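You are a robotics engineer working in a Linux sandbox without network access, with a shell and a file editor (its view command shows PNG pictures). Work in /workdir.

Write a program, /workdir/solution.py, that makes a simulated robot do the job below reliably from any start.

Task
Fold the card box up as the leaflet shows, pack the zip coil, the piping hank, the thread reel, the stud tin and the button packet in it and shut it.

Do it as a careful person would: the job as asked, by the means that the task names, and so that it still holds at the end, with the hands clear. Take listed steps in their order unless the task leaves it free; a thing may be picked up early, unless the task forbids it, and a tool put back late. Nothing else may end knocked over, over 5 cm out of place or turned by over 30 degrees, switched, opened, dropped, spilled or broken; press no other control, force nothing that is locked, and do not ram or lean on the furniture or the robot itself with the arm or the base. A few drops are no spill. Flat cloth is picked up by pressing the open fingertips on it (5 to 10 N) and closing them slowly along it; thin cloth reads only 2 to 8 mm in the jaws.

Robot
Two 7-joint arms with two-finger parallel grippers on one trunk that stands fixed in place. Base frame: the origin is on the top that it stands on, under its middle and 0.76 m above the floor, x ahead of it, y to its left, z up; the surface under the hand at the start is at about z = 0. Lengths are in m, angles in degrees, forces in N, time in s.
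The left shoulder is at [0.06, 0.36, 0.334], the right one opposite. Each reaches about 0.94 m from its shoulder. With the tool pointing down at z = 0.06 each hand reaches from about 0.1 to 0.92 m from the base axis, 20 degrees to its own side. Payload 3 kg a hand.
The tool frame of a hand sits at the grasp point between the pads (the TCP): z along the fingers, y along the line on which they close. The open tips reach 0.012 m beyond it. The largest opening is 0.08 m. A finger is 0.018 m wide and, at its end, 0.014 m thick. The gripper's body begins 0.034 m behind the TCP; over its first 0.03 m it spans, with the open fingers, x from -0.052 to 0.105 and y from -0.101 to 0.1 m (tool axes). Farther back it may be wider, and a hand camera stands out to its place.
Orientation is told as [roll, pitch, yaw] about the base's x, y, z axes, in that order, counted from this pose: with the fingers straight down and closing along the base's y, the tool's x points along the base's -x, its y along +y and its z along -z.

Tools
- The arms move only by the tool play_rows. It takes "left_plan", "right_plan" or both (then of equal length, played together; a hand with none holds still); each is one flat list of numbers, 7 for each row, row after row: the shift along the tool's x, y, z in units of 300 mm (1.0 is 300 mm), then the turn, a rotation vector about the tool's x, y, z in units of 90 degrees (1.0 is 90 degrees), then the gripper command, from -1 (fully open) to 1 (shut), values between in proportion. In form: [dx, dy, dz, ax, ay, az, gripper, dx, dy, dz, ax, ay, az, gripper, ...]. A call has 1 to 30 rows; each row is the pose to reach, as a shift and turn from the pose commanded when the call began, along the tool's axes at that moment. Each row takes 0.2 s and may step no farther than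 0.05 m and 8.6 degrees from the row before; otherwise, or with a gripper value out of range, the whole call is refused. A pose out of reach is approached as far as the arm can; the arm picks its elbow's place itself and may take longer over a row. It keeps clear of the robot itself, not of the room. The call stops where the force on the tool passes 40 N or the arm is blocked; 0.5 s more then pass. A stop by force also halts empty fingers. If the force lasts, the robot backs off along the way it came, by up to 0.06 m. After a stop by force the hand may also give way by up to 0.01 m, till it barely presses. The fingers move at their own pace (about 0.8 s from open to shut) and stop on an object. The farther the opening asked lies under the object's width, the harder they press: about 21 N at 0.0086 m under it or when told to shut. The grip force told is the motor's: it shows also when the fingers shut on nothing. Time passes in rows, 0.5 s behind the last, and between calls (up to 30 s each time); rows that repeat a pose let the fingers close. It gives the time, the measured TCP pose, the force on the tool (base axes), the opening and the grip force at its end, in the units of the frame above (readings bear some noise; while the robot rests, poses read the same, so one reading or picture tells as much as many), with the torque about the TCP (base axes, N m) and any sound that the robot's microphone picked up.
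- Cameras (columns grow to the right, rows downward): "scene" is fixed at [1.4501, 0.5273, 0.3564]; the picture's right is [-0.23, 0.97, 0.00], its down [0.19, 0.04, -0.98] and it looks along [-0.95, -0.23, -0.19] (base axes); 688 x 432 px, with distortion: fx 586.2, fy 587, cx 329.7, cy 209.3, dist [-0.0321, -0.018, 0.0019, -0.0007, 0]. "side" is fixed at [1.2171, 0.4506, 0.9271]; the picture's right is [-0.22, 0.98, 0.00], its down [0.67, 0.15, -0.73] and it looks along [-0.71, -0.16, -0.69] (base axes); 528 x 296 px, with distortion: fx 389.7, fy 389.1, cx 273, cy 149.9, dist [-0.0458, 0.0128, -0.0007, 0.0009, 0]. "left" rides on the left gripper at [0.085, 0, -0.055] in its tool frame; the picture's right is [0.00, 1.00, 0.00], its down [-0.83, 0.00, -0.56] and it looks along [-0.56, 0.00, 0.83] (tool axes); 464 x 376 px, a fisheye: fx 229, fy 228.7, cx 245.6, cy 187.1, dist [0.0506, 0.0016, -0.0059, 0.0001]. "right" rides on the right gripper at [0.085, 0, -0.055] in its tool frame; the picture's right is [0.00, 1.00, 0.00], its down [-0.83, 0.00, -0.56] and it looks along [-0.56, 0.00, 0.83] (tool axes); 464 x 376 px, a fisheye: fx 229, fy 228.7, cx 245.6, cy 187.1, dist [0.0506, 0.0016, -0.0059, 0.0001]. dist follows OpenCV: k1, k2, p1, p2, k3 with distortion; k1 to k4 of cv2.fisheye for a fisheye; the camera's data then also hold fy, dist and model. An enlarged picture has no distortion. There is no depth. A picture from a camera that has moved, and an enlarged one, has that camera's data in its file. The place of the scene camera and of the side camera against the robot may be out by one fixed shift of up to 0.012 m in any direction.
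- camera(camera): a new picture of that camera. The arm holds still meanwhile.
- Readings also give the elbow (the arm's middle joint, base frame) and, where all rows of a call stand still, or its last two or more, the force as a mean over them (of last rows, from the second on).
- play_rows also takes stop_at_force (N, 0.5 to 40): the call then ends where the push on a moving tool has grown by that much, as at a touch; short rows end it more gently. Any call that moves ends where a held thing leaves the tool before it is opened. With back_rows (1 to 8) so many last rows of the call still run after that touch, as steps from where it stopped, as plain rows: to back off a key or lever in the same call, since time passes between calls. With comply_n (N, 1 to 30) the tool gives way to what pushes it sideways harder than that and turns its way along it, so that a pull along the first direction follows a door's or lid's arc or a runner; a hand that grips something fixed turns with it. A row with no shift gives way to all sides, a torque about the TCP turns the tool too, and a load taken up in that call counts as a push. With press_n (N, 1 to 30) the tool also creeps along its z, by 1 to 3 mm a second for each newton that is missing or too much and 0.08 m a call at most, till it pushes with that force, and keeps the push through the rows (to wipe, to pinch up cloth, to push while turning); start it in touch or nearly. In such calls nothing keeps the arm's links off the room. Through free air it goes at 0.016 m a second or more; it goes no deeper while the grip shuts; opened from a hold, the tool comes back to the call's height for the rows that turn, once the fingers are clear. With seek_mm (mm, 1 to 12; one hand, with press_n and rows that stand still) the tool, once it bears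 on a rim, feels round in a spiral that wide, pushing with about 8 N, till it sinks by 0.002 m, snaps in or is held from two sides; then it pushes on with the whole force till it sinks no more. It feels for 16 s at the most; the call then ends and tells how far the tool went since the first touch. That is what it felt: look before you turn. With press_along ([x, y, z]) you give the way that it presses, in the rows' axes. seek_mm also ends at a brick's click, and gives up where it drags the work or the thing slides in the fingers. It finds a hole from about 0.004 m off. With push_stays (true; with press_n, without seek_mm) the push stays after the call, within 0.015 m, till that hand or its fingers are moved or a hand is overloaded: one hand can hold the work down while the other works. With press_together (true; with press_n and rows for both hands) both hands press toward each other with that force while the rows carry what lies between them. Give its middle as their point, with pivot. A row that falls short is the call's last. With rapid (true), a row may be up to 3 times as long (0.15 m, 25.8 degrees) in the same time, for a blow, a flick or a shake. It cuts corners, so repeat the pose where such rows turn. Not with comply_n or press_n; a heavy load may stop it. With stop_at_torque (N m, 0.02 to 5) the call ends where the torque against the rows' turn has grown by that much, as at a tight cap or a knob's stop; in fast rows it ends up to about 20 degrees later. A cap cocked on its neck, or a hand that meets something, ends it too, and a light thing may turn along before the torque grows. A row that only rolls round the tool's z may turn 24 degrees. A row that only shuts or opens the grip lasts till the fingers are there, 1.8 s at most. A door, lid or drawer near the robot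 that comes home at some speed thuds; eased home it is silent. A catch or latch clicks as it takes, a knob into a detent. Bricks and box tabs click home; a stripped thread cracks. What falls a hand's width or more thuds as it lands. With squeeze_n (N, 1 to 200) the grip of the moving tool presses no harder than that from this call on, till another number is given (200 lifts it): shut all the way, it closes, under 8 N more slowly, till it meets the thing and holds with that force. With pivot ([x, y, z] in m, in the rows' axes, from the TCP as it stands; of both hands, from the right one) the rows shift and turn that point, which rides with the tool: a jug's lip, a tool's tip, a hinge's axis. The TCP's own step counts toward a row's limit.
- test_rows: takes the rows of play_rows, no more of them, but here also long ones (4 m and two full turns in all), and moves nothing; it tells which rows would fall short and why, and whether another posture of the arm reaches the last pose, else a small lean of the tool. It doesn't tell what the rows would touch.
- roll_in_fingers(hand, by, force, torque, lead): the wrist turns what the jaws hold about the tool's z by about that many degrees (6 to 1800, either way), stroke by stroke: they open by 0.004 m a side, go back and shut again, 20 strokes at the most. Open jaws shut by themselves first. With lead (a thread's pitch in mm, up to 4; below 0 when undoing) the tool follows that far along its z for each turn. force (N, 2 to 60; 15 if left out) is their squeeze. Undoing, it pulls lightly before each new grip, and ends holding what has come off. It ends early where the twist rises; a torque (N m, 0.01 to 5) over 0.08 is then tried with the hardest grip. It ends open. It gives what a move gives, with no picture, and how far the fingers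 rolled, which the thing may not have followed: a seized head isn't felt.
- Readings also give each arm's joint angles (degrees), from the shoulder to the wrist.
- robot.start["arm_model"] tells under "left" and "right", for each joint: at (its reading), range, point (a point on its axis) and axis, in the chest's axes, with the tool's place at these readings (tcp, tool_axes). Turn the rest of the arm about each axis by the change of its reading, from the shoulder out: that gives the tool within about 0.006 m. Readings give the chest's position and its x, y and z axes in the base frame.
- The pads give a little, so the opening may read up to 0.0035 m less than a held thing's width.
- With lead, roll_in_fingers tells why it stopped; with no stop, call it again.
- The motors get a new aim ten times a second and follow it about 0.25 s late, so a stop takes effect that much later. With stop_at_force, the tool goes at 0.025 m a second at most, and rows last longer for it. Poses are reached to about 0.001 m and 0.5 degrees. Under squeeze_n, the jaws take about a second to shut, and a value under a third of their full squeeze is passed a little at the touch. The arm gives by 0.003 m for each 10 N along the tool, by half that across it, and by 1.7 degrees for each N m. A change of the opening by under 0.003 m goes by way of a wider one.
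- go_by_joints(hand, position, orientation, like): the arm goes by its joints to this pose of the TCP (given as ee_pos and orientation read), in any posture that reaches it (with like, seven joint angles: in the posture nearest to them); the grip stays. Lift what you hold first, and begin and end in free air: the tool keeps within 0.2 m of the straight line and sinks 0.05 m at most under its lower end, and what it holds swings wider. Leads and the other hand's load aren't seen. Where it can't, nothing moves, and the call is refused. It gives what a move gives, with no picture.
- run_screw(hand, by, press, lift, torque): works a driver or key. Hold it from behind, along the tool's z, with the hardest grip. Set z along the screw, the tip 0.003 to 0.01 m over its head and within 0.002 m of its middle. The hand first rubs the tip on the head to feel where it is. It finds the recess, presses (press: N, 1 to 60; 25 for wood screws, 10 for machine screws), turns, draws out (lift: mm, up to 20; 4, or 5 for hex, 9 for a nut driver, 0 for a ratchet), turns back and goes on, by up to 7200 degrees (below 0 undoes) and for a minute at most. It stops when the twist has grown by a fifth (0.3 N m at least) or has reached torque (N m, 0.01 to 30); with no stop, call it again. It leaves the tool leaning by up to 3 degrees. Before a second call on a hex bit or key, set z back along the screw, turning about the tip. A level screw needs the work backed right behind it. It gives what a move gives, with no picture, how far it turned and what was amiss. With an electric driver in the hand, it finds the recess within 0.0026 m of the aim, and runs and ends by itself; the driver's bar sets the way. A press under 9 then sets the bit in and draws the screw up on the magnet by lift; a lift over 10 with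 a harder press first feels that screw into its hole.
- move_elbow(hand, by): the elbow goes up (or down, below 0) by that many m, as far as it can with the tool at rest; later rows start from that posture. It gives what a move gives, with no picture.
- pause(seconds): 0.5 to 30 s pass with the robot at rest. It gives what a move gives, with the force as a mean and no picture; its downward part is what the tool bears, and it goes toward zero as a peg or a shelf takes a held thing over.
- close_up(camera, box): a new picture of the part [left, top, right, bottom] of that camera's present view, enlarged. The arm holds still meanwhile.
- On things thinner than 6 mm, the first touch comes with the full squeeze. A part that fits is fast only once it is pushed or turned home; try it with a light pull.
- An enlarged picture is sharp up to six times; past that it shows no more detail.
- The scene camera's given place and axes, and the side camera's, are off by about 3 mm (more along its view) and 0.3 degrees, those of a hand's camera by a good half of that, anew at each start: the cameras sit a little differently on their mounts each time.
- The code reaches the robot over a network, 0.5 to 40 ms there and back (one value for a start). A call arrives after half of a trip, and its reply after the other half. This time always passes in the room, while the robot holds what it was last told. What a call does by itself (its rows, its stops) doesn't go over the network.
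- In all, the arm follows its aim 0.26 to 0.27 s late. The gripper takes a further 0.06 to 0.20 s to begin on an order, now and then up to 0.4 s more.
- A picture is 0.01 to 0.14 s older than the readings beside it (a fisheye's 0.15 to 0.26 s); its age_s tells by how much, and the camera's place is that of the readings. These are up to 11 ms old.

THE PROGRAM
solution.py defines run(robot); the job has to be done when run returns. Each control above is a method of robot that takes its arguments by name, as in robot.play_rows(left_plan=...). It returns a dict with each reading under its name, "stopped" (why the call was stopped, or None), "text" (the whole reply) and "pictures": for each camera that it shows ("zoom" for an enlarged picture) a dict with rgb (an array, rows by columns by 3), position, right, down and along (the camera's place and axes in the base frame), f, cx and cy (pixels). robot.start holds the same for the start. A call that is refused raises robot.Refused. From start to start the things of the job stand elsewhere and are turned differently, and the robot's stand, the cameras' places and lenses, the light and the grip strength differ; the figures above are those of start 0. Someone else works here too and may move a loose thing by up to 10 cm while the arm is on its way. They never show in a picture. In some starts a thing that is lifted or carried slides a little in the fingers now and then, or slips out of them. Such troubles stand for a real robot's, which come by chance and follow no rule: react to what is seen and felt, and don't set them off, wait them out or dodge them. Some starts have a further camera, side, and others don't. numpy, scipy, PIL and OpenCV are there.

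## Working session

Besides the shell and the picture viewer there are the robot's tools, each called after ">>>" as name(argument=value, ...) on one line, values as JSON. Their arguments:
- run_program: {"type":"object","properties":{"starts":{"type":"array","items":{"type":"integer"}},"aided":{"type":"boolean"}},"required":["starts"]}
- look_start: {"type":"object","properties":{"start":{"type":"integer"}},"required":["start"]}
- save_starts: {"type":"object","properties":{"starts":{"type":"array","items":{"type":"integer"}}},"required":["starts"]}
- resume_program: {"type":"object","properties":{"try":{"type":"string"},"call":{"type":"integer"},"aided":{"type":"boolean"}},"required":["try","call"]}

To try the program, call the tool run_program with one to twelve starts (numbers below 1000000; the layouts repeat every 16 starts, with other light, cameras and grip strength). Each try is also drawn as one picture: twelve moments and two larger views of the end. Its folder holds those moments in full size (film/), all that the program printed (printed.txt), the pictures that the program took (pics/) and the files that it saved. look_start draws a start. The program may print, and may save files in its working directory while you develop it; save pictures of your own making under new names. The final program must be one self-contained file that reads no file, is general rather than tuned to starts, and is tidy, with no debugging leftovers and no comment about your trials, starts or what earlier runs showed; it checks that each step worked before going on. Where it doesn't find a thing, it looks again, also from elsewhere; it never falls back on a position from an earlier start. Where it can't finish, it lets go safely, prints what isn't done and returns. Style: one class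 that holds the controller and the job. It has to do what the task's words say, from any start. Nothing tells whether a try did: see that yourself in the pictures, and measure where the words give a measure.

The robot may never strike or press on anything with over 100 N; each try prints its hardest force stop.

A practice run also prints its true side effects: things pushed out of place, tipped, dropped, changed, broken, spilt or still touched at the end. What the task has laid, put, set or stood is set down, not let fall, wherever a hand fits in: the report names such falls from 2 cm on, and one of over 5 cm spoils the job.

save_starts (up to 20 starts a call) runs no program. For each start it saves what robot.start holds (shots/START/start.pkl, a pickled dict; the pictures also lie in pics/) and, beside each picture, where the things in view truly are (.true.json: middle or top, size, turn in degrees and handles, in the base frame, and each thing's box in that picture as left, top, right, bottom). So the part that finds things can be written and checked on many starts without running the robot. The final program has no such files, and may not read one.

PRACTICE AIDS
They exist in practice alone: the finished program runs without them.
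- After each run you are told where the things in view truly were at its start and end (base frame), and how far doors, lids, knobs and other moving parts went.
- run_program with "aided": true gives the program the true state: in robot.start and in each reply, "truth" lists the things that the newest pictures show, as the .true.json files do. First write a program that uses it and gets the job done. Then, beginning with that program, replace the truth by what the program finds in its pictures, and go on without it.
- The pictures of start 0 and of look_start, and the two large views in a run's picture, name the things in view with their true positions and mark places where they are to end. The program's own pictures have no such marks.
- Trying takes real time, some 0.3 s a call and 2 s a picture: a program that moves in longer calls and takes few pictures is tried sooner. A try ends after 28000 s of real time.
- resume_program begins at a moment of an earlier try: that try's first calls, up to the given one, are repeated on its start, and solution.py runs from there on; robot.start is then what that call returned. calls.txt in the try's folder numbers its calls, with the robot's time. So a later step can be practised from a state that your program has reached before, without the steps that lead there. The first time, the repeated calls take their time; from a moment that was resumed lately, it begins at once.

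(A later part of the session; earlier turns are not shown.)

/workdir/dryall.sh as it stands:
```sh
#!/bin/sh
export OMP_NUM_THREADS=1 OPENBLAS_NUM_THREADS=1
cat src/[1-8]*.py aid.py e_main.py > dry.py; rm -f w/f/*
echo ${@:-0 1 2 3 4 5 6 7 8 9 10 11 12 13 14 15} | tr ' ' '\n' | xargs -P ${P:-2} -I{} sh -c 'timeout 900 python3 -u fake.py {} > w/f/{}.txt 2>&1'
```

```bash
cd /workdir && cat src/6_job.py
```

```text
    # ----------------------------------------------------------------------------------------------------- folding

    def stop_at(self, point, rotation):
        return dict(zip(("point", "rotation"), self.on_table(point, rotation)))

    def hold_down(self, plan, newtons):
        """Sets the hand that holds the card, and so begins a fold."""
        hand, (spot, facing) = OTHER[plan["hand"]], plan["hold"]["poses"][1]
        point, rotation = self.on_table(spot, facing)
        self.busy += [hand, plan["hand"]]
        if plan["hold"].get("pinch"):
            self.move(hand, dict(point=above(point), rotation=rotation, opening=0.03), point + Z * 0.003, step=0.02, squeeze_n=200)
            self.take(hand)
        else:
            inside = self.on_table(spot * [1, 0.76, 1])[0]
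            self.move(hand, dict(point=above(point), rotation=rotation, opening=0), inside + Z * 0.04, inside + Z * 0.01,
                      dict(point=point + Z * 0.005, step=0.01), dict(point=point + Z * 0.002, step=0.004),
                      dict(point=point - Z * newtons / 8000, step=0.0012), squeeze_n=200)
        if not self.push(hand, -Z, newtons, 0.0008):
            raise InterruptedError("nothing under the hand that holds")

    def poke(self, hand, point, rotation, out, newtons):
        """Sets the fingers against a flap's edge with a force; gives how far the aim then lies from `point`."""
        start = point + out * 0.005
        self.move(hand, dict(point=np.r_[start[:2], self.aim[hand][0][2]], rotation=rotation, opening=0), start + Z * 0.008,
                  dict(point=point + out * 0.004, step=0.003), squeeze_n=200)
        self.move(hand, self.aim[hand][0] + Z * (point - self.pose(hand)[0])[2] - out * 0.005, step=0.0008)
        self.push(hand, -out, newtons, 0.0005, ease=newtons < 5)
        return self.aim[hand][0] - point

    def flap_stops(self, plan, name, angles):
        return [self.stop_at(*flap_pose(self.angles, name, plan["work"]["style"], angle)) for angle in angles]

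    def crack_flap(self, plan, name):
        """Lifts a flat flap by friction on its edge, far enough for it to keep a gap that a finger can get under."""
        hand, out = plan["hand"], place_frame(self.place)[0] @ crease(name, self.angles)[2]
        newtons, top, bow = (14, 28, 0.007) if name == "front wall" else (12.5, 31, 0.002)
        stops = self.flap_stops(plan, name, np.linspace(self.angles[name], top, 13))
        offset = self.poke(hand, stops[0]["point"], stops[0]["rotation"], out, newtons)
        self.move(hand, *[stop["point"] + offset - out * bow * k * k for stop, k in zip(stops, np.linspace(0, 1, 13))][1:])
        print('   crack', (self.force(hand) @ out).round(1))
        self.move(hand, self.aim[hand][0] + out * 0.032, step=0.008)
        self.measure([name], (hand, "scene"))

    def lift_lid(self, ahead):
        """Raises the back wall by lifting the lid by one of its wings."""
        plan = self.stage(lambda: lift_job(self.angles), ahead)
        hand, goal = plan["hand"], OVERFOLD["back wall"]
        self.hold_down(plan, 22)
        angles = np.r_[np.linspace(self.angles["back wall"], goal, 29), np.linspace(goal, 28, 12)]
        stops = [self.stop_at(*lift_pose(self.angles, plan["work"]["wing"], plan["work"]["style"], angle)) for angle in angles]
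        self.move(hand, dict(stops[0], point=above(stops[0]["point"]), opening=0.04), stops[0], step=0.025, squeeze_n=200)
        if self.take(hand, squeeze=12) > 0.001:
            self.move(hand, *stops[1:29])
            self.angles.update(SPRUNG["back wall"])
            self.peak(plan)
            self.move(hand, *stops[29:])

    def scoop_front(self):
        """Raises the front wall from close to the wall top, whose crease has given way instead."""
        plan = self.stage(lambda: scoop_job(self.angles))
        self.hold_down(plan, 22)
        first, *stops = [dict(self.stop_at(*pose), step=0.005) for pose in plan["work"]["poses"][1:-1]]
        self.move(plan["hand"], dict(point=above(first["point"]), opening=0), first["point"] + Z * 0.012, first, step=0.025, squeeze_n=200)
        self.move(plan["hand"], *stops)
        self.angles["front wall"] = 36

    def fold_flap(self, name, ahead):
        """Breaks a flat flap's crease with a small lift, then gets behind its edge and folds it over."""
        if sum(self.angles[panel] for panel in CHAINS.get(name, ())) > 20:
            return self.scoop_front()
        goal = OVERFOLD[name]
        plan = self.stage(lambda: flap_job(straightened(self.angles, name), name), ahead)
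        hand, out = plan["hand"], place_frame(self.place)[0] @ crease(name, self.angles)[2]
        self.hold_down(plan, 27)
        for _ in range(4):
            self.angles = straightened(self.angles, name)
            if edge_height(name, self.angles[name]) > 0.002:
                break
            self.crack_flap(plan, name)
        else:
            return
        start = self.angles[name]
        angles = np.r_[np.arange(start, 64, 3.5), np.arange(max(64, start), goal, 6), goal]
        stops = self.flap_stops(plan, name, angles)
        offset = self.poke(hand, stops[0]["point"], stops[0]["rotation"], out, (5 if name in CHAINS else 6) * (start < 25))
        for stop, a in zip(stops, angles):
            stop["point"] += offset * np.interp(a, [64, 90], [1, 0]) - out * np.interp(a - start, [0, 20, 35, 60], [0, 0.0015, 0.0015, 0])
        self.move(hand, *[stop for stop, a in zip(stops[1:], angles[1:]) if a < 134], step=0.012)
        self.angles.update(SPRUNG[name])
        if goal > 134:
            self.move(hand, *[stop for stop, a in zip(stops, angles) if a >= 134], step=0.001 if name in SIDES else 0.0015)
            self.push(hand, -Z, 15 * (name not in SIDES), 0.001)
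        height = self.pose(hand)[0][2]
        back = [stop for stop, a in zip(stops, angles) if a > 55 and (a < 134 or stop["point"][2] > height)][::-2]
        self.move(hand, *back, back[-1]["point"] + out * (0.3 * reach_of(name) if name in CHAINS else 0.008), step=0.01)

    def fold_ear(self, name, ahead):
        """Pinches an ear, turns it well past its place and back."""
        plan = self.stage(lambda: ear_job(self.angles, name), ahead)
        hand, style, goal = plan["hand"], plan["work"]["style"], OVERFOLD[name]
        self.hold_down(plan, 12)
        if name in EARS[:2] or self.angles[name] < 55:
            angles = np.r_[np.linspace((self.angles[name], 85), (goal, 85), 22), np.linspace((goal, 85), (84, 87), 10), [(82, 92)]]
            stops = [self.stop_at(*ear_pose(self.angles, name, style, *pair)) for pair in angles]
            self.move(hand, dict(stops[0], point=above(stops[0]["point"]), opening=0.06), stops[0], step=0.025, squeeze_n=200)
            if self.take(hand) < 0.001:
                return
            self.move(hand, *stops[1:23])
            self.angles.update(SPRUNG[name])
            self.move(hand, *stops[23:])
            self.release(hand)
        if name in EARS[2:]:
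            self.crimp_ear(hand, name, style)

    def crimp_ear(self, hand, name, style):
        """Squeezes a back ear flat against its side. An ear that stayed over the back wall would keep that from rising."""
        behind, ahead, shut = (self.stop_at(*crimp_pose(name, style, *spot)) for spot in ((-0.045, 0.015), (0.031, 0.015), (0.034, 0)))
        self.move(hand, above(self.aim[hand][0], 0.085), dict(behind, point=above(behind["point"], 0.085), opening=0.05),
                  dict(behind, step=0.025), dict(ahead, step=0.008), squeeze_n=200)
        self.move(hand, dict(point=(ahead["point"] + shut["point"]) / 2, opening=0.03, step=0.004), dict(shut, opening=0.012, step=0.004))
        print('   crimp', self.take(hand, 4, 12))
        del self.gripping[hand]
        self.move(hand, dict(opening=0.03), dict(ahead, opening=0.05, step=0.006), dict(behind, step=0.012), squeeze_n=200)

    def upright_side(self, name):
        """Pinches a side so that it stands upright. While it leans outwards its ear sticks up and blocks the inner wall."""
        plan = self.plan_alone([option([self.on_table(*g["pose"])], g["merit"], grip=g)
                                for g in grip_options(self.angles) if name in g["panels"]], 0.04)
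        if plan and self.take_postures(plan["postures"]) and self.confirm_place():
            self.drag(plan["hand"], plan["work"]["grip"], [])
            self.let_go()
            self.measure(SIDES)

    def roll_front(self, ahead):
        """Rolls the inner wall over the ears, squeezes the double wall and presses its tabs into their slots."""
        self.stage(lambda: roll_job(self.angles), ahead, arms=False)
        for side in SIDES:
            self.upright_side(side)
        plan = self.stage(lambda: roll_job(self.angles))
        hand, style = plan["hand"], (plan["work"]["poses"][0][1], plan["work"]["along"])
        self.hold_down(plan, 22)
        first, *path = [dict(self.stop_at(*jaw_pose(*style, x, z, width)), opening=width / 1000, step=0.012 if x > 90 else 0.004)
                        for x, z, width in roll_path(self.angles)]
        self.move(hand, dict(first, point=above(first["point"]), step=0.04), dict(first, step=0.025), squeeze_n=200)
        if self.angles["wall top"] + self.angles["inner wall"] < 60:
            self.angles.update({"front wall": 45, "wall top": 30, "inner wall": 8})
            self.move(hand, *path[:-5])
            print('   top', self.pose(hand)[0][2], self.force(hand))
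            self.peak(plan)
            self.rolls += 1
            if self.pose(hand)[0][2] > 0.0721 + 0.0005 * self.rolls:
                return self.move(hand, *path[-7:1:-1], step=0.012)
            path = path[-5:]
        self.angles.update({"front wall": 50, "wall top": 50, "inner wall": 40})
        with contextlib.suppress(InterruptedError):
            self.move(hand, *path, dict(self.stop_at(*squeeze_pose(*style, 41, 22)), opening=0.041, step=0.002))
            if self.squeeze_front(hand, style):
                self.press_tabs(hand, style)
        self.gripping[hand] = 0.03 if self.locked else 0.08

    def press_tabs(self, hand, style):
        """Presses the double wall down and listens for the tabs' click, which may also have come while it was squeezed."""
        clicks = self.clicks
        with contextlib.suppress(InterruptedError):
            self.grip(hand, 0, 3, squeeze_n=12)
            self.move(hand, *[self.stop_at(*jaw_pose(*style, 83.5, z, 0)) for z in (22, 9)], step=0.001)
            self.push(hand, -Z, 27, 0.001)
            if self.clicks == clicks:
                self.push(hand, -Z, 35, 0.001)
        if self.clicks:
            self.angles.update(SPRUNG["inner wall"])
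            self.locked = True

    def squeeze_front(self, hand, style):
        """Rocks the jaws on the double wall till the tabs have scraped across the floor; tells whether they have."""
        gap = 31.0
        for _ in range(5):
            for tilt, lead in ((22, 3), (22, 6), (22, 6), (15, 1), (7, 1), (0, 1)):
                c, s = np.cos(np.radians(tilt)), np.sin(np.radians(tilt))
                width = (gap + 17.5 * s) / c
                stop = self.stop_at(*squeeze_pose(*style, width - lead * (gap > 12), tilt))
                self.move(hand, dict(stop, opening=max(width - 10, 0) / 1000, step=0.002), {}, squeeze_n=24)
                gap = 1000 * self.readings[f"{hand}_grip_width"] * c - 17.5 * s
                print('%.0f' % gap, end=' ')
            if gap < 10.5:
                return gap > 5
        return False

    # ---------------------------------------------------------------------------------------- packing and shutting

    def grasp_room(self, point, rotation, opening, blocks, name=None):
        """Clearance of the fingers from all things but the named one; none where the hand would meet the box."""
        fingers = finger_points(opening)
        fingers = point + fingers[fingers[:, 2] > -0.012] @ rotation.T
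        room = min([thing_distance(fingers, other, at).min() for other, at in self.goods.items() if other != name] + [0.01])
        way = np.linspace(point, above(point), 3)
        return room if room > 0.001 and (hand_room(way, rotation, 0.08, dict(enumerate(blocks))) > [0.004, 0.011, 0.011]).all() else 0

    def plan_in_tray(self, options, place=None):
        tray, self.tray = self.tray, (*self.tray[:3], self.tray[3] * [1, 1, 0])
        plan, self.tray = self.plan_alone(options, 0.08, ("left",), place), tray
        return plan

    def slide_tray(self, x):
        """Pinches the tray's rim between the things, slides it to that distance from the robot and looks at it."""
        shift, blocks, options = (x - self.tray_place[0]) * X, self.card_blocks(self.place, [self.angles]), []
        for spot, flip in itertools.product(TRAY_RIM[np.abs(TRAY_RIM[:, 1]) < 0.07], (1, -1)):
            point, rotation = self.tray[1] + self.tray[0] @ spot + Z * 0.0055, self.tray[0] @ pointing_down(flip * X)
            room = self.grasp_room(point, rotation, 0.02, blocks)
            options += [option([(point, rotation), (point + shift, rotation)], room - 0.1 * abs(spot[1]))] * bool(room)
        plan = self.plan_in_tray(options)
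        if plan and self.take_postures(plan["postures"]):
            point = self.on_table(*plan["work"]["poses"][1])[0]
            self.busy.append("left")
            with contextlib.suppress(InterruptedError):
                self.move("left", dict(point=point + Z * 0.04, opening=0.02), step=0.02, squeeze_n=200)
                self.move("left", point, step=0.004, stop_at_force=8)
                if self.take("left", squeeze=15) > 0.001:
                    self.move("left", point + shift, step=0.005)
            self.set_tray(self.tray_place + (self.pose("left")[0] - point) * [1, 1, 0])
            self.let_go()
        self.find_tray(self.find_goods(list(self.goods)), self.tray_place)

    def move_tray(self, x):
        self.insist("slide the tray", lambda: self.slide_tray(x), [], lambda: 1000 * abs(self.tray_place[0] - x) - 10)

    def make_room(self):
        """Slides the tray away for a while if it stands so near that the blank can't be turned."""
        if self.tray_place[0] < 0.52:
            self.tray_home = self.tray_place
            self.move_tray(min(self.tray_place[0] + 0.09, 0.555))

    def restore_tray(self):
        """Takes the box to where it can be shut beside the tray's own place, and slides the tray back there."""
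        if self.tray_home is not None:
            place = self.tray_place
            self.set_tray(self.tray_home + 0.015 * X)
            self.stage(lambda: shut_job(self.angles), arms=False)
            self.set_tray(place)
            self.move_tray(self.tray_home[0] + 0.015)

    def pick_options(self, name, place):
        """Ways to take a thing. Those that were tried count for less, since glare may hide a thing from one side."""
        (width, length, *_), yaw, options = GOODS[name], self.goods[name][2], []
        point, blocks = np.r_[self.goods[name][:2], 0.004 + GRIP_HEIGHT], self.card_blocks(place, [self.angles])
        for start, play in itertools.product((yaw, yaw + 180) if length else range(0, 360, 15), (0.02, 0.011)):
            rotation = turn(Z, start) @ DOWN
            room = self.grasp_room(point, rotation, width + play, blocks, name)
            stale = sum(max(rotation[:, 0] @ tried[:, 0], 0) for tried in self.tried[name])
            options += [option([(point, rotation)], room + play - 0.02 * stale, opening=width + play)] * bool(room)
        return options

    def plan_pick(self, name, place):
        return self.plan_in_tray(self.pick_options(name, place), place)

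    def carry_job(self, name):
        return dict(pack_job(self.angles, name, list(self.packed)), needs=functools.partial(self.plan_pick, name))

    def holds(self, name):
        return abs(self.readings["left_grip_width"] + 0.001 - GOODS[name][0]) < 0.006

    def pick_up(self, name, plan):
        """Comes down on a thing, looking on the way whether it is still there, and lifts it; tells whether it has it."""
        planned, rotation = self.goods[name], self.on_table(*plan["work"]["poses"][1])[1]
        self.busy.append("left")
        self.tried[name].append(rotation)
        self.move("left", dict(opening=plan["work"]["opening"]), squeeze_n=200)
        for height in (0.066, 0.004 + GRIP_HEIGHT):
            if not self.find_thing(name, [self.view("left", things=False)], planned, 0.015) or name not in self.goods:
                return False
            twist = (self.goods[name][2] - planned[2] + 90) % 180 - 90
            if norm(self.goods[name][:2] - planned[:2]) > 0.008 or abs(twist) > 12:
                return False
            self.move("left", dict(point=np.r_[self.goods[name][:2], height], rotation=turn(Z, twist) @ rotation), step=0.02,
                      **dict(stop_at_force=8) if height < 0.05 else {})
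        self.take("left", squeeze=20)
        if self.holds(name):
            self.move("left", above(self.aim["left"][0]), step=0.025)
        return self.holds(name)

    def carry(self, name):
        """Brings the thing in the hand over its spot in the box; gives the pose in which to set it down, or None."""
        for _ in range(3):
            plan = self.plan_job(pack_job(self.angles, name, list(self.packed)), self.place)
            with contextlib.suppress(InterruptedError):
                if plan and self.take_postures(plan["postures"]) and self.confirm_place():
                    return self.stop_at(*plan["work"]["poses"][1])
        return None

    def pack(self, name):
        """Takes a thing from the tray and sets it down in the box, or back on the tray if it can't get there."""
        self.stage(lambda: self.carry_job(name), [functools.partial(self.carry_job, other) for other in self.goods if other != name], False)
        plan = self.plan_pick(name, self.place)
        if plan is None or not self.take_postures(plan["postures"]):
            return
        seen, source = False, self.stop_at(*plan["work"]["poses"][1])
        with contextlib.suppress(InterruptedError):
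            if self.pick_up(name, plan):
                goal = self.carry(name)
                if goal is None:
                    self.take_postures(plan["postures"])
                    goal = dict(point=np.r_[self.aim["left"][0][:2], source["point"][2]])
                with contextlib.suppress(InterruptedError):
                    if self.holds(name):
                        self.move("left", dict(goal, point=above(goal["point"])), goal["point"] + Z * 0.045, step=0.02)
                        self.move("left", goal["point"] - Z * 0.001, step=0.004, stop_at_force=4)
                self.let_go()
                seen = self.find_thing(name, [self.view("left", things=False)], goal["point"], 0.025)
        if not seen:
            self.let_go()
            self.find_goods(list(self.goods))

    def pack_all(self):
        """Packs the middle of the box first, then what lies nearest to the left arm, whose hand leans over the rest."""
        def rank(name):
            spot = self.on_table(np.r_[GOODS[name][3], 0])[0]
            return not self.pick_options(name, self.place), name != "thread reel", norm(spot - FOOT["left"])

        self.find_tray(self.find_goods(list(self.goods)), self.tray_place)
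        for _ in range(4 * len(GOODS)):
            if self.goods:
                name = min(self.goods, key=rank)
                print("pack the", name)
                with contextlib.suppress(InterruptedError):
                    self.pack(name)
                self.let_go()
            elif self.all_packed():
                return self.set_tray(self.tray_place)
        raise RuntimeError("it didn't manage to pack everything")

    def all_packed(self):
        self.hover(HANDS, self.place, 0.2)
        self.measure()
        hand = min(HANDS, key=lambda h: norm(self.pose(h)[0] - self.on_table(0.17 * Z)[0]))
        views = [self.view(hand, things=False)]
        missing = [name for name in GOODS if not self.find_thing(name, views, self.whereabouts(name), 0.025)]
        if missing:
            self.find_goods(missing)
        return not self.goods

    def shut_move(self, plan, part, spots, step, **options):
        """Takes the hand that does the "work" on the lid, or the one that has to "hold", through spots."""
        hand = plan["hand"] if part == "work" else OTHER[plan["hand"]]
        self.move(hand, *[self.stop_at(*shut_pose(plan[part]["style"], *spot)) for spot in spots], step=step, **options)

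    def shut_lid(self):
        """One hand raises the lid and lowers it, or backs out if it jams; the other one braces the box."""
        plan = self.stage(lambda: shut_job(self.angles))
        self.busy += [plan["hand"], OTHER[plan["hand"]]]
        path, go = raising_path(self.angles), functools.partial(self.shut_move, plan)
        for hand in HANDS:
            self.move(hand, dict(opening=0.08), squeeze_n=200)
        go("hold", BRACING[:1], 0.025)
        go("hold", BRACING[1:], 0.004)
        go("work", path[:1], 0.025)
        go("work", path[1:12], 0.008)
        go("work", path[12:20], 0.012)
        self.angles.update({"back wall": 40, "lid": 18})
        try:
            go("work", path[20:], 0.003, stop_at_force=25)
            self.peak(plan)
            if norm(self.force(plan["hand"])) > 14:
                raise InterruptedError("a wing sits on a wall")
            self.lower_lid(plan)
        except InterruptedError:
            go("work", path[19::-1], 0.01)

    def lower_lid(self, plan):
        """Lowers the lid while the other hand keeps the tuck behind the inner wall, and presses it home."""
        hand, go = plan["hand"], functools.partial(self.shut_move, plan)
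        go("hold", [(TUCKING[0][0], *BRACING[0][1:]), TUCKING[0]], 0.015)
        go("work", [hook_spot(lid) for lid in (54, 60, 65)], 0.004)
        self.peak(plan)
        go("hold", TUCKING[1:], 0.005)
        for lid, ease in ((72, 0), (77, 0), (81, 3), (84, 6), (86, 9), (88, 13)):
            go("hold", [(TUCKING[-1][0] + ease, *TUCKING[-1][1:])], 0.001)
            go("work", [hook_spot(lid)], 0.001)
            print('   tuck', lid, self.force(hand), self.force(OTHER[hand]))
        go("hold", [(TUCKING[0][0] - 15, *TUCKING[-1][1:])], 0.01)
        go("work", [hook_spot(90, -91)], 0.001)
        self.push(hand, -Z, 16, 0.001)
        self.peak(plan)
        self.angles.update({"back wall": 88, "lid": 93, "tuck": 86})
        self.move(hand, self.aim[hand][0] + self.aim[hand][1] @ Z * -0.02, step=0.003)

    # ----------------------------------------------------------------------------------------------------- the job

    def insist(self, task, work, panels, lack):
        """Works at a step, lets go and looks, until it lacks no more degrees; after two tries a few may be lacking."""
        for tolerance in (0, 0, 4, 7, 10, 12):
            if lack() <= tolerance:
                return
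            if tolerance < 12:
                print(task)
                with contextlib.suppress(InterruptedError):
                    work()
                self.let_go()
                self.measure(panels)
        raise RuntimeError(f"it didn't manage to {task}")

    def fold(self, name):
        """Folds a panel; the place for it is chosen with an eye to the step that follows."""
        following, folded = dict(itertools.pairwise(OVERFOLD)).get(name), lambda: {**self.angles, **SPRUNG[name]}
        ahead = [lambda: fold_job(folded(), following) if following else shut_job(folded())]
        special = {"inner wall": self.roll_front, "back wall": self.lift_lid}
        work = special.get(name) or functools.partial(self.fold_ear if name in EARS else self.fold_flap, name)
        lack = {"inner wall": lambda: 90 * (not self.locked), "back wall": lambda: 3 * (LEAST[name] - lid_slope(self.angles))}
        self.insist(f"fold the {name}", lambda: work(ahead), list(SPRUNG[name]), lack.get(name, lambda: LEAST[name] - self.angles[name]))

    def shut(self):
        def attempt():
            self.fold("back wall")
            with contextlib.suppress(InterruptedError):
                self.shut_lid()
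            self.let_go()
            if self.angles["lid"] > 80:
                self.hover(HANDS, self.place, 0.25)
            self.call("pause", seconds=3)

        self.insist("shut the lid", attempt, ["back wall"], lambda: 5 * (174 - self.angles["back wall"] - self.angles["lid"]))

    def run(self):
        steps = [("finding the things", self.survey), ("making room", self.make_room),
                 *((f"folding the {name}", functools.partial(self.fold, name)) for name in OVERFOLD),
                 ("packing", self.pack_all), ("putting the tray back", self.restore_tray), ("shutting the lid", self.shut)]
        try:
            while steps:
                steps[0][1]()
                del steps[0]
            print("The box is folded, packed and shut.")
        except (RuntimeError, InterruptedError, self.robot.Refused) as trouble:
            self.let_go()
            print(f"Stopped: {trouble}. Not done:", ", ".join(step for step, _ in steps))
```

```bash
cd /workdir && nproc && (P=2 ./dryall.sh > /dev/null 2>&1 &) ; cat src/1_arm.py | head -80; cat aid.py
```

```text
2
"""Folds a card mailer box as its leaflet shows, packs five sewing notions in it and shuts it.

The box has its own frame: origin under the middle of its floor, X from the lid towards the front wall, Y towards the
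right side, Z up. Its place on the table is (x, y, yaw). Every fold is described in that frame as a list of options
for the hand that works and for the hand that holds the card down. The controller looks for a place at which both arms
can carry out one pair of options, slides the box there, folds, and checks the result in its pictures.
"""
import contextlib
import functools
import itertools
import re

import cv2
import numpy as np
from scipy import linalg, sparse
from scipy.sparse.csgraph import dijkstra
from scipy.spatial.transform import Rotation

X, Y, Z = np.eye(3)
HANDS = ("left", "right")
OTHER = {"left": "right", "right": "left"}
DOWN = np.diag([-1.0, 1.0, -1.0])


# ---------------------------------------------------------------------------------------------------------- geometry

def turn(axis, degrees):
    x, y, z = axis
    k = np.array([[0, -z, y], [z, 0, -x], [-y, x, 0]]) / (x * x + y * y + z * z) ** 0.5
    a = np.radians(degrees)
    return np.eye(3) + np.sin(a) * k + (1 - np.cos(a)) * k @ k


def cross(a, b):
    return a[..., [1, 2, 0]] * b[..., [2, 0, 1]] - a[..., [2, 0, 1]] * b[..., [1, 2, 0]]


def dot(a, b):
    return np.einsum("...i,...i", a, b)


def norm(a):
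    return np.sqrt(dot(a, a))


def unit(a):
    return a / norm(a)[..., None]


def block_distance(points, block):
    """Signed distance of points from a block (rotation, shift, low corner, high corner)."""
    rotation, shift, low, high = block
    x, y, z = np.abs(rotation.T @ (points - shift).reshape(-1, 3).T - (low + high)[:, None] / 2) - (high - low)[:, None] / 2
    outside = np.sqrt(np.maximum(x, 0) ** 2 + np.maximum(y, 0) ** 2 + np.maximum(z, 0) ** 2)
    return (outside + np.minimum(np.maximum(np.maximum(x, y), z), 0)).reshape(points.shape[:-1])


def sphere_gap(a, a_radii, b, b_radii):
    """Least distance between two sets of spheres, less what the robot itself keeps between its parts."""
    square = (a * a).sum(-1)[..., :, None] + (b * b).sum(-1)[..., None, :] - 2 * a @ np.swapaxes(b, -1, -2)
    return (np.sqrt(np.maximum(square, 0)) - a_radii[:, None] - b_radii).min((-1, -2)) - 0.022


def place_frame(place):
    return turn(Z, place[2]), np.array([place[0], place[1], 0.0])


def place_span(a, b):
    """How far apart two places are, a turn counted by the way that the walls make."""
    d = np.abs(np.asarray(a) - b)
    return np.hypot(d[..., 0], d[..., 1]) + 0.002 * d[..., 2]


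def place_line(a, b, step):
    return a + (b - a) * np.linspace(0, 1, int(place_span(a, b) / step) + 2)[:, None]


# -------------------------------------------------------------------------------------------------------------- arms

LINK_A = (0, 0, 0, 0.0825, -0.0825, 0, 0.088)

import json, time, pickle, traceback, sys
np.set_printoptions(suppress=True)
NAMES = {n: 'card box ' + n.replace('wing', 'lid wing').replace('tuck', 'lid flap') for n in PANELS}
class Aided(BoxPacker):
    def __init__(s, robot):
        s.T = {}; s.fresh = {}; s.pics = {}; s.n = 0; s.log = []; s.calls = 0; s.t0 = time.process_time(); super().__init__(robot); s.note(robot.start)
    def note(s, r):
        s.log.append({k: v for k, v in r.items() if k.startswith(('left_', 'right_')) or k == 'time'})
        tr = r.get('truth')
        for t in (tr['things'] if isinstance(tr, dict) else tr or []): s.T[t['name']] = t; s.fresh[t['name']] = t
        for l in r.get('text', '').split('\n'):
            if 'out of reach' in l or 'heard' in l and l != 'heard: click': print('!!', l[:170])
        if r.get('stopped') and 'changed by as much' not in r['stopped']: print('STOP #%d' % s.calls, r['stopped'][:85])
    def call(s, control, **k):
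        if control not in ('camera', 'close_up'): s.fresh = {}; s.pics = {}
        s.calls += 1
        try: r = super().call(control, **k)
        except s.robot.Refused as e: print('REF', end=' '); s.log.append(dict(refused=k, now={h: s.readings[h+'_joint angles'] for h in HANDS}, text=str(e))); raise
        s.note(r); s.log[-1]['call'] = control; s.log[-1]['like'] = k.get('like')
        if control in ('camera', 'close_up'): s.pics.update(r.get('pictures', {}))
        return r
    def truth(s):
        if 'card box' not in s.fresh: return s.place, {}
        b = s.T['card box']; yaw = b['yaw']-90; ref = s.place[2]
        A = {n: s.fresh[m]['now'] for n in PANELS for m in (NAMES[n],) if m in s.fresh and 'now' in s.fresh[m]}
        return np.array([*b['centre'][:2], (yaw-ref+180) % 360-180+ref]), A
    def save(s, tag, place=None, angles=None):
        s.n += 1
        pics = {k: dict(v, rgb=cv2.imencode('.png', v['rgb'])[1].tobytes()) for k, v in s.pics.items()}
        if pics: pickle.dump(dict(tag=tag, pics=pics, truth=s.fresh, place=s.place if place is None else place, angles=dict(angles or s.angles), mounts=s.mounts, play=s.mount_play, tints=s.tints, locked=s.locked, goods=s.goods, packed=s.packed, tray=s.tray, leaflet=s.leaflet, foot=s.leaflet_foot, edge=s.table_edge,
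            readings={k: v for k, v in s.readings.items() if k.startswith(('left_', 'right_', 'time'))}), open('look%03d.pkl' % s.n, 'wb'))
    def state(s, A=None): return ' '.join('%s:%.0f' % (''.join(w[0] for w in n.split()).upper() if ' ' in n else n, a) for n, a in (A or s.angles).items() if abs(a) > 1)
    def track(s, views, names=()):
        place, angles = s.place, dict(s.angles); ok = super().track(views, names); s.save('measure ' + ','.join(names), place, angles)
        P, A = s.truth(); bad = {n: a for n, a in A.items() if abs(a - s.angles[n]) > 5}; e = (s.place - P) * [1000, 1000, 1]
        if names or bad or not ok or np.abs(e).max() > 3.5 or place_span(place, s.place) > .006:
            print('   L%d #%d t=%.0f' % (s.n, s.calls, s.readings['time']), 'q%.2f' % s.quality[0], '' if ok else 'LOST', s.state() if names else '', s.place.round(3), 'moved %.0f' % (1000*place_span(place, s.place)), *(['ERR', e.round()] if np.abs(e).max() > 3.5 else []), *(['TRUE', s.state(bad) or bad] if bad else []), *(['UNSEEN', s.unseen] if s.unseen else []))
        return ok
    def find_thing(s, name, views, centre, spread):
        ok = super().find_thing(name, views, centre, spread); t = s.fresh.get(name)
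        if spread < .1 or not ok: s.save('thing ' + name)
        e = 1000*norm(s.whereabouts(name)[:2] - t['centre'][:2]) if t and ok else -1
        if not ok or e > 3.5 or s.score < .45: print('   L%d' % s.n, name, ok, 'score %.2f err %.0f' % (s.score, e), 'packed' * (name in s.packed))
        return ok
    def survey(s):
        super().survey(); s.save('survey'); t = s.T.get('notions tray', {})
        print('survey', s.place.round(3), s.truth()[0].round(3), 'q%.2f' % s.quality[0], 'edge %.3f' % s.table_edge, 'tray', s.tray[1].round(3), t.get('centre'), 'leaf', s.leaflet[1].round(3), 'cpu=%.0f' % (time.process_time()-s.t0))
    def peak(s, plan, cams=None):
        h = plan['hand']; F = place_frame(s.place)[0].T
        for c in cams or (h, 'scene'): s.picture(c, placed(card_rim(s.angles), s.place[None])[0])
        s.save('peak'); P, A = s.truth()
        print('   L%d peak F' % s.n, (F@s.force(h)).round(1), 'H', (F@s.force(OTHER[h])).round(1), 'w', s.readings[h+'_grip_width'], s.state(A) if A else '', (P - s.place).round(3))
    def take(s, hand, *a, **k):
        w = super().take(hand, *a, **k)
        if w > .03 and w < .07 or w < .001: print('   grip', w)
        return w
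    def stage(s, *a, **k):
        p = super().stage(*a, **k); ori = lambda R: Rotation.from_matrix(R@DOWN).as_euler('xyz', degrees=True).round()
        print('  #%d %s works, clear %.3f' % (s.calls, p['hand'], p['clear']), ori(p['work']['poses'][1][1]), *(('hold', p['hold']['poses'][1][0].round(3), ori(p['hold']['poses'][1][1])) if p['hold'] else ())); return p
    def slide_box(s, way): print('  slide', way[0].round(3), '->', way[-1].round(3), 'room %.3f' % s.room_for_box(way, card_rim(s.angles)).min(), 'cpu=%.0f' % (time.process_time()-s.t0)); super().slide_box(way)
```

>>> resume_program(try="076_start72", call=237, aided=true)

```text
start 72: the program ran to its end; ended at 548 s after 132 calls; force stops 1, the hardest at 47 N; side effects: none; picture: runs/079_start72/film.png
truly, at the start (base frame, m): card box middle [0.26, 0.236, 0.002], turned 61.0 degrees; zip coil middle [0.584, 0.345, 0.017], turned -175.0 degrees; card box inside top [0.259, 0.236, 0.003], turned 61.0 degrees; piping hank middle [0.592, 0.256, 0.016], turned -175.0 degrees; thread reel middle [0.512, 0.298, 0.018], turned -175.0 degrees; stud tin middle [0.524, 0.189, 0.015], turned -175.0 degrees; button packet middle [0.601, 0.161, 0.016], turned -175.0 degrees; notions tray middle [0.557, 0.252, 0.006], turned -174.0 degrees; card box inner wall middle [0.411, 0.151, 0.002], turned to -0.0 degrees (shut 90.0, open 0.0); card box wall top middle [0.385, 0.165, 0.002], turned to -0.0 degrees (shut 90.0, open 0.0); card box front wall middle [0.359, 0.18, 0.002], turned to -0.0 degrees (shut 90.0, open 0.0); card box right front ear middle [0.421, 0.292, 0.002], turned to -0.0 degrees (shut 90.0, open 0.0); leaflet middle [0.374, -0.169, 0.133], turned 166.0 degrees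; card box right side middle [0.323, 0.347, 0.002], turned to 0.0 degrees (shut 90.0, open 0.0); card box left front ear middle [0.295, 0.069, 0.002], turned to -0.0 degrees (shut 90.0, open 0.0); iron heat dial middle [0.92, -0.035, 0.087], turned to 0.0 degrees (shut 0.0, open 270.0)
truly, at the end (base frame, m): card box middle [0.341, 0.255, 0.002], turned 0.0 degrees; zip coil middle [0.586, 0.346, 0.017], turned -175.0 degrees; card box inside top [0.341, 0.256, 0.003], turned 0.0 degrees; piping hank middle [0.594, 0.257, 0.016], turned -175.0 degrees; thread reel middle [0.514, 0.299, 0.018], turned -175.0 degrees; stud tin middle [0.526, 0.19, 0.015], turned -175.0 degrees; button packet middle [0.603, 0.162, 0.016], turned -175.0 degrees; card box wall top middle [0.341, 0.171, 0.055], turned to 83.7 degrees (shut 90.0, open 0.0); card box inner wall middle [0.341, 0.175, 0.029], turned to 95.5 degrees (shut 90.0, open 0.0); card box front wall middle [0.341, 0.168, 0.028], turned to 89.5 degrees (shut 90.0, open 0.0); card box right front ear middle [0.413, 0.171, 0.028], turned to 89.6 degrees (shut 90.0, open 0.0); card box left front ear middle [0.269, 0.171, 0.028], turned to 89.6 degrees (shut 90.0, open 0.0); card box lid middle [0.341, 0.476, 0.002], turned to -0.0 degrees (shut 90.0, open 0.0); card box back wall middle [0.341, 0.368, 0.002], turned to 0.0 degrees (shut 90.0, open 0.0); card box right back ear middle [0.413, 0.335, 0.028], turned to 94.5 degrees (shut 90.0, open 0.0); card box left back ear middle [0.269, 0.336, 0.028], turned to 94.4 degrees (shut 90.0, open 0.0)
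truly, parts that move: card box inner wall turns from 90 (shut) to 0 (open) degrees: -0 at the start, -0.9 to 107.3 on the way, 95.5 at the end; card box wall top turns from 90 (shut) to 0 (open) degrees: -0 at the start, -0 to 102.1 on the way, 83.7 at the end; card box front wall turns from 90 (shut) to 0 (open) degrees: -0 at the start, -0 to 90.5 on the way, 89.5 at the end; card box right front ear turns from 90 (shut) to 0 (open) degrees: -0 at the start, -0 to 115.6 on the way, 89.6 at the end; card box right side turns from 90 (shut) to 0 (open) degrees: 0 at the start, 0 to 92 on the way, 90.9 at the end; card box left front ear turns from 90 (shut) to 0 (open) degrees: -0 at the start, -0 to 115.7 on the way, 89.6 at the end; iron heat dial turns from 0 (shut) to 270 (open) degrees: 0 at the start, 0 to 0 on the way, 0 at the end; card box left back ear turns from 90 (shut) to 0 (open) degrees: 94.6 at the start, 94.4 to 94.6 on the way, 94.4 at the end
```

```bash
cd /workdir && cat runs/079_start72/out.txt | cut -c1-220; ls w/f; for f in w/f/*; do echo $f $(tail -1 $f | cut -c1-150); done
```

```text
   L1 #3 t=386 q0.58  FW:2 WT:21 IW:6 LS:90 LFE:76 LBE:98 RS:91 RFE:75 RBE:96 [  0.335   0.315 -78.53 ] moved 2 TRUE WT:33
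fold the front wall
   L2 #8 t=391 q0.57   [  0.335   0.315 -78.601] moved 1 TRUE WT:33
  #8 right works, clear 0.007 [ 0. 35.  0.] hold [-0.05  -0.004  0.018] [-0. 20. 90.]
   L3 #18 t=412 q0.62  FW:40 WT:25 IW:8 LS:80 LFE:75 LBE:94 RS:82 RFE:76 RBE:96 [  0.335   0.316 -78.589] moved 0 TRUE WT:33 IW:2
fold the inner wall
  slide [  0.335   0.316 -78.589] -> [  0.345   0.25  -90.   ] room 0.010 cpu=4
   L4 #24 t=423 q0.61   [  0.335   0.315 -78.53 ] moved 1 TRUE WT:33 IW:2
   L5 #33 t=433 q0.57   [  0.344   0.249 -90.061] moved 1 TRUE WT:33 IW:1
  #33 right works, clear 0.018 [  0.   0. -90.] hold [-0.17  -0.     0.018] [  0.  35. 180.]
   L6 #37 t=435 q0.57   [  0.344   0.249 -90.083] moved 0 TRUE WT:33 IW:1
   L7 #45 t=444 q0.57  FW:34 WT:26 IW:11 LS:92 LFE:87 LBE:94 RS:82 RFE:76 RBE:94 [  0.343   0.249 -90.032] moved 1 TRUE WT:33 IW:1
   L8 #49 t=445 q0.57   [  0.343   0.249 -89.84 ] moved 1 TRUE WT:33 IW:1
   L9 #57 t=454 q0.57  FW:33 WT:26 IW:11 LS:92 LFE:87 LBE:94 RS:95 RFE:89 RBE:95 [  0.341   0.248 -89.519] moved 3 TRUE WT:33 IW:1
   L10 #63 t=462 q0.56   [  0.341   0.248 -89.721] moved 1 TRUE WT:33 IW:1
  #63 right works, clear 0.018 [ 0.  0. 90.] hold [-0.17  -0.     0.018] [  0.  35. 180.]
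   top 0.0707 [-2.2 -6.  10.2]
   L11 peak F [ 6.  -2.2 10.2] H [ 3.6 -4.6 22.9] w 0.0632 FW:53 WT:102 IW:10 LFE:108 LBE:94 RFE:108 RBE:95 [ 0.001  0.001 -0.279]
STOP #70 stopped in row 16 (right hand): the force on the tool passed its limit at 47 N (the r
   L12 #76 t=480 q0.58  FW:28 WT:30 IW:35 LS:90 LFE:85 LBE:94 RS:89 RFE:95 RBE:95 [  0.341   0.254 -89.579] moved 6 TRUE WT:55 IW:10 RFE:86
fold the inner wall
  #76 right works, clear 0.018 [ 0.  0. 90.] hold [-0.17  -0.     0.018] [  0.  35. 180.]
   L13 #81 t=485 q0.57   [  0.342   0.253 -89.815] moved 1 TRUE WT:55 IW:10
   L14 #89 t=494 q0.56  FW:25 WT:32 IW:33 LS:90 LFE:85 LBE:94 RS:89 RFE:91 RBE:96 [  0.342   0.254 -89.741] moved 1 TRUE WT:55 IW:10
   L15 #93 t=496 q0.55   [  0.342   0.254 -89.704] moved 0 TRUE WT:55 IW:10
   L16 #101 t=504 q0.56  FW:24 WT:32 IW:33 LS:90 LFE:85 LBE:93 RS:89 RFE:85 RBE:100 [  0.341   0.254 -89.94 ] moved 2 TRUE WT:55 IW:10 RBE:94
   L17 #108 t=511 q0.55   [  0.341   0.254 -89.962] moved 0 TRUE WT:55 IW:10
  #108 right works, clear 0.018 [  0.   0. -90.] hold [-0.17  -0.     0.018] [  0.  35. 180.]
25 18 11 8 8 10 !! heard: click, click
   L18 #131 t=548 q0.55  FW:90 WT:82 IW:98 LS:90 LFE:90 LBE:93 RS:90 RFE:90 RBE:94 [  0.34    0.254 -89.899] moved 1
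0.txt
1.txt
10.txt
11.txt
12.txt
13.txt
14.txt
15.txt
2.txt
3.txt
4.txt
5.txt
6.txt
7.txt
8.txt
9.txt
w/f/0.txt The box is folded, packed and shut.
w/f/1.txt The box is folded, packed and shut.
w/f/10.txt The box is folded, packed and shut.
w/f/11.txt The box is folded, packed and shut.
w/f/12.txt The box is folded, packed and shut.
w/f/13.txt The box is folded, packed and shut.
w/f/14.txt The box is folded, packed and shut.
w/f/15.txt The box is folded, packed and shut.
w/f/2.txt The box is folded, packed and shut.
w/f/3.txt The box is folded, packed and shut.
w/f/4.txt The box is folded, packed and shut.
w/f/5.txt The box is folded, packed and shut.
w/f/6.txt The box is folded, packed and shut.
w/f/7.txt The box is folded, packed and shut.
w/f/8.txt The box is folded, packed and shut.
w/f/9.txt The box is folded, packed and shut.
```

```bash
cd /workdir && cat src/5_look.py src/9_run.py; grep -n "print\|peak" src/[1-4]*.py
```

```text
    # ----------------------------------------------------------------------------------------------------- looking

    def obstructions(self, things):
        """Spheres round the robot and, if asked, round tray and goods: centres and radii."""
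        parts = [(self.tray[1] + TRAY_RIM @ self.tray[0].T - 0.007 * Z, [0.009] * len(TRAY_RIM))] * things
        parts += [(np.r_[self.whereabouts(name)[:2], 0.016][None], [0.034]) for name in {**self.goods, **self.packed} if things]
        for hand in HANDS:
            parts += [(arm_spheres(hand, self.joints(hand)), RADII),
                      (tip_spheres(*self.pose(hand), self.readings[f"{hand}_grip_width"]), [0.015, 0.018] * 2),
                      (FOOT[hand] + [(0, 0, 0.01), (-0.07, 0, 0.01), (0, 0, 0.09), (-0.06, 0, 0.08)], [0.095, 0.1, 0.08, 0.085])]
        return map(np.concatenate, zip(*parts))

    def picture(self, camera, around):
        """A new picture; that of the scene camera is enlarged round the given points, or whole if there are none."""
        if camera in HANDS:
            return self.call("camera", camera=camera)["pictures"][camera]
        scene = mounted(self.robot.start["pictures"]["scene"], self.mounts[0])
        size = scene["rgb"].shape[1::-1]
        pixels = np.array([(0, 0), size]) if around is None else project(scene, around)
        box = np.r_[np.clip(pixels.min(0) - 20, 0, np.subtract(size, 60)), np.clip(pixels.max(0) + 20, 60, size)]
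        return self.call("close_up", camera="scene", box=box.round().astype(int).tolist())["pictures"]["zoom"]

    def view(self, camera, around=None, things=True):
        i = CAMERAS.index(camera)
        view = mounted(dict(self.picture(camera, around), camera=camera, tint=self.tints[i]), self.mounts[i])
        shades = colours(cv2.GaussianBlur(view["rgb"].astype(np.float32), (0, 0), 0.7))
        return dict(view, maps=np.dstack([shades, free_range(view, *self.obstructions(things))]).astype(np.float32))

    def whereabouts(self, name):
        """A thing's place on the table. That of a packed thing is kept in the box's frame."""
        if name in self.goods:
            return self.goods[name]
        return np.r_[self.on_table(self.packed[name] * [1, 1, 0])[0][:2], self.packed[name][2] + self.place[2]]

    def box_views(self, cameras=CAMERAS):
        return [self.view(camera, placed(card_rim(self.angles), self.place[None])[0]) for camera in cameras]

    def doubts(self, names):
        """By how many degrees each panel may have turned; the named ones have just been worked on."""
        fast = SPRUNG["inner wall"] if self.locked else ()
        loose = [name for name in ORDER[1:] if abs(self.angles[name]) > 3 or name == "lid" and self.angles["back wall"] > 3]
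        jutting = [name for name in EARS if self.angles[PANELS[name][0]] > 50 > self.angles[name]]
        return np.array([0.3 if name in fast else 35 if name in names else 15 if name in jutting else 5 if name in loose else
                         1 if name in ("front wall", "back wall", "lid") else 0.3 for name in ORDER[1:]])

    def track(self, views, names=()):
        """Finds the box and the angles of its panels in the views; tells whether they bear it out."""
        doubts = np.r_[0.005, 0.005, 3, self.doubts(names)]
        guesses = [self.angles] + [{**self.angles, **dict(zip(lineage(name), guess))} for name in names for guess in GUESSES.get(name, ())]

        def match(place, angles):
            return match_card(views, np.r_[place, [angles[name] for name in ORDER[1:]]], doubts, self.mounts, self.mount_play)

        def best(matches):
            return max(matches, key=lambda found: found[3][1] - 0.3 * found[3][0])

        found = best(match(self.place, angles) for angles in guesses)
        for spread, doubtful in (((0.04, 0.04, 20), 0.48), ((0.13, 0.13, 60), 0.48), ((0.22, 0.22, 100), 0.4)):
            if found[3][1] < doubtful * found[3][0]:
                found = best([found] + [match(search(functools.partial(overlap, views, card_surface(angles)), self.place, spread, 3000)[0], angles)
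                                        for angles in guesses])
        state, mounts, covariance, (seen, borne) = found
        self.quality = borne / max(seen, 1), seen, borne, np.sqrt(covariance.diagonal())
        if borne < max(0.4 * seen, 15):
            return False
        self.mounts, self.mount_play = mounts, covariance[len(state):, len(state):] + MOUNT_PLAY / 5000
        self.place, self.unseen = state[:3], [name for name in names if covariance.diagonal()[ORDER.index(name) + 2] > 25 and name not in (*CHAINS["front wall"], "tuck")]
        self.angles.update({name: angle for name, angle, doubt in zip(ORDER[1:], state[3:].tolist(), doubts[3:]) if doubt > 1})
        return True

    def measure(self, names=(), cameras=CAMERAS):
        """Finds the box anew after the named panels were worked on. Where a doubt is left, a free hand looks from above."""
        names = [*names, *(name for name in EARS if PANELS[name][0] in names and not self.angles["front wall"] > 20)]
        names += ["lid", "tuck"] * ("back wall" in names) + [name for wall in CHAINS if wall in names for name in CHAINS[wall] if name not in names]
        found = self.track(self.box_views(cameras), names)
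        for attempt in range(3):
            if found and (self.busy or attempt or not self.unseen):
                return
            if self.busy:
                raise InterruptedError("the box is out of sight")
            if not found and self.angles["back wall"] > 10 and "back wall" not in names:
                return self.measure([*names, "back wall"])
            self.hover(HANDS[attempt % 2:], self.on_table(-0.05 * X)[0], 0.24 + 0.04 * attempt)
            found = self.track(self.box_views(), names) or found
        if not found:
            raise RuntimeError("the box was lost from sight")

    def confirm_place(self):
        """Whether the box still lies as it did when the arms were planned."""
        place, angles = self.place, dict(self.angles)
        self.measure()
        return place_span(place, self.place) < 0.006 and all(abs(angles[name] - self.angles[name]) < 15 for name in angles)

    def learn_tint(self, view):
        points = placed(grid_points(np.linspace(-0.05, 0.05, 9), np.linspace(-0.06, 0.06, 9), CARD), self.place[None])[0]
        values = sample(view, project(view, points))
        shown = values[:, 3] > norm(points - view["origin"])
        view["tint"][:3] += np.median(values[shown, :3], 0) if shown.sum() > 8 else 0

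    def find_leaflet(self, views):
        place, score = seek(views, LEAFLET, (0.35, 0, 180), (0.25, 0.25, 70), 2000)
        frame, origin = place_frame(place)
        self.leaflet = frame @ turn(X, 60), origin, np.array([-0.21, 0, -0.004]), np.array([0.21, 0.305, 0.004])
        self.leaflet_foot = frame, origin, np.array([-0.21, 0, -1]), np.array([0.21, 0.19, 1])
        return score > 0.1

    def find_blank(self):
        """Finds blank, leaflet and table's edge, and learns from the blank's known outline how the cameras sit."""
        scene, views = self.view("scene"), []
        scene["tint"][:3] = np.median(scene["maps"][..., :3], (0, 1)) - ROOM_TINT
        self.place = seek([scene], BLANK, (0.3, 0.2, 0), (0.25, 0.3, 180), 1500)[0]
        self.learn_tint(scene)
        self.find_leaflet([scene])
        for hand, yaws in (("left", (-30, 0, 30)), ("left", range(90, 271, 30)), ("right", range(0, 360, 30))):
            self.hover((hand,), self.on_table(-0.05 * X)[0], 0.27, yaws)
            views += self.box_views((hand, "scene"))
            self.learn_tint(views[-2])
            if hand == "left":
                self.place = seek(views[::2], BLANK, self.place, (0.1, 0.1, 180), 300)[0]
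                self.find_leaflet([scene, *views[::2]])
        doubts = np.r_[0.02, 0.02, 5, np.full(len(ORDER) - 1, 0.01)]
        state, self.mounts, covariance, (seen, borne) = fit_card(views, np.r_[self.place, 0 * doubts[3:]], doubts, 0 * self.mounts, MOUNT_PLAY,
                                                                 (0.012, 0.012, 0.008, 0.005, 0.003, 0.002, 0.0015, 0.0015))
        self.place, self.mount_play = state[:3], 4 * covariance[len(state):, len(state):]
        self.quality = borne / max(seen, 1), seen, borne
        edge, score = seek(views[:4:2], TABLE_EDGE, (0.35, self.place[1] + 0.3, 0), (0, 0.25, 0))
        self.table_edge = edge[1] + 0.004
        return borne > 0.4 * seen and score > 0.04 and self.find_leaflet([mounted(scene, self.mounts[0]), *views[::2]])

    def find_thing(self, name, views, centre, spread):
        """Looks for a thing within that distance of the centre, notes it as packed or loose, and tells whether it is there."""
        place, score = seek(views, LOOKS[name], np.r_[centre[:2], 0], (spread, spread, 90 * bool(GOODS[name][1])), 300 + int(2e5 * spread ** 2))
        self.score = score
        if score < (0.34 if spread < 0.03 else 0.55 if len(views) == 1 else 0.42):
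            return False
        spot = np.r_[(place - self.place)[:2] @ turn(Z, self.place[2])[:2, :2], place[2] - self.place[2]]
        inside = abs(spot[0]) < 0.07 and abs(spot[1]) < 0.085
        (self.goods if inside else self.packed).pop(name, None)
        (self.packed if inside else self.goods)[name] = spot if inside else place
        return True

    def look_over(self, names, spot, height, yaws=range(0, 360, 30)):
        """Looks for the things round a spot of the table; gives the views and the things that they don't show."""
        self.hover(("left",), spot, height, yaws)
        around = placed(frame_points(0.17, 0.17, 0.02, 0.3), spot[None])[0]
        views = [self.view(camera, around, False) for camera in ("left", "scene")]
        return views, [name for name in names if not any(self.find_thing(name, views[:count], spot, 0.2) for count in (2, 1))]

    def find_goods(self, names):
        """Looks for the things from above the tray, and for those that are missing from elsewhere; gives the tray's views."""
        tray, box = self.tray[1], place_frame(self.place)[1]
        views, names = self.look_over(names, tray, 0.22)
        spots = [(self.whereabouts(name) * [1, 1, 0], 0.17) for name in names] + [(box, 0.22), (tray, 0.16)]
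        spots += [((tray + box) / 2, 0.3)] + [(*spot, range(yaw, yaw + 91, 30)) for yaw in (0, 120, 240) for spot in spots]
        while names and spots:
            names = self.look_over(names, *spots.pop(0))[1]
        if names:
            raise RuntimeError(f"the {names[0]} wasn't found")
        return views

    def set_tray(self, place):
        self.tray_place = place
        self.tray = *place_frame(place), np.array([-0.08, -0.135, -0.05]), np.array([0.08, 0.135, 0.033 if self.goods else 0.013])

    def find_tray(self, views, guess):
        self.set_tray(search(functools.partial(rim_contrast, views), guess, (0.02, 0.02, 4), 6000)[0])

    def survey(self):
        for _ in range(3):
            if self.find_blank():
                break
        else:
            raise RuntimeError("the blank and the leaflet weren't found")
        scene = self.view("scene")
        coil = seek([scene], LOOKS["zip coil"], (0.5, 0.2, 0), (0.3, 0.4, 0), 12000)[0]
        self.goods = {name: seek([scene], LOOKS[name], coil, (0.22, 0.22, 90 * bool(GOODS[name][1])), 8000)[0] for name in GOODS}
        self.set_tray(np.mean(list(self.goods.values()), 0) * [1, 1, 0])
        views = self.find_goods(GOODS)
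        self.find_tray(views, np.r_[np.mean([self.whereabouts(name) for name in GOODS], 0)[:2], self.whereabouts("piping hank")[2] + 90])
def run(robot):
    BoxPacker(robot).run()
```

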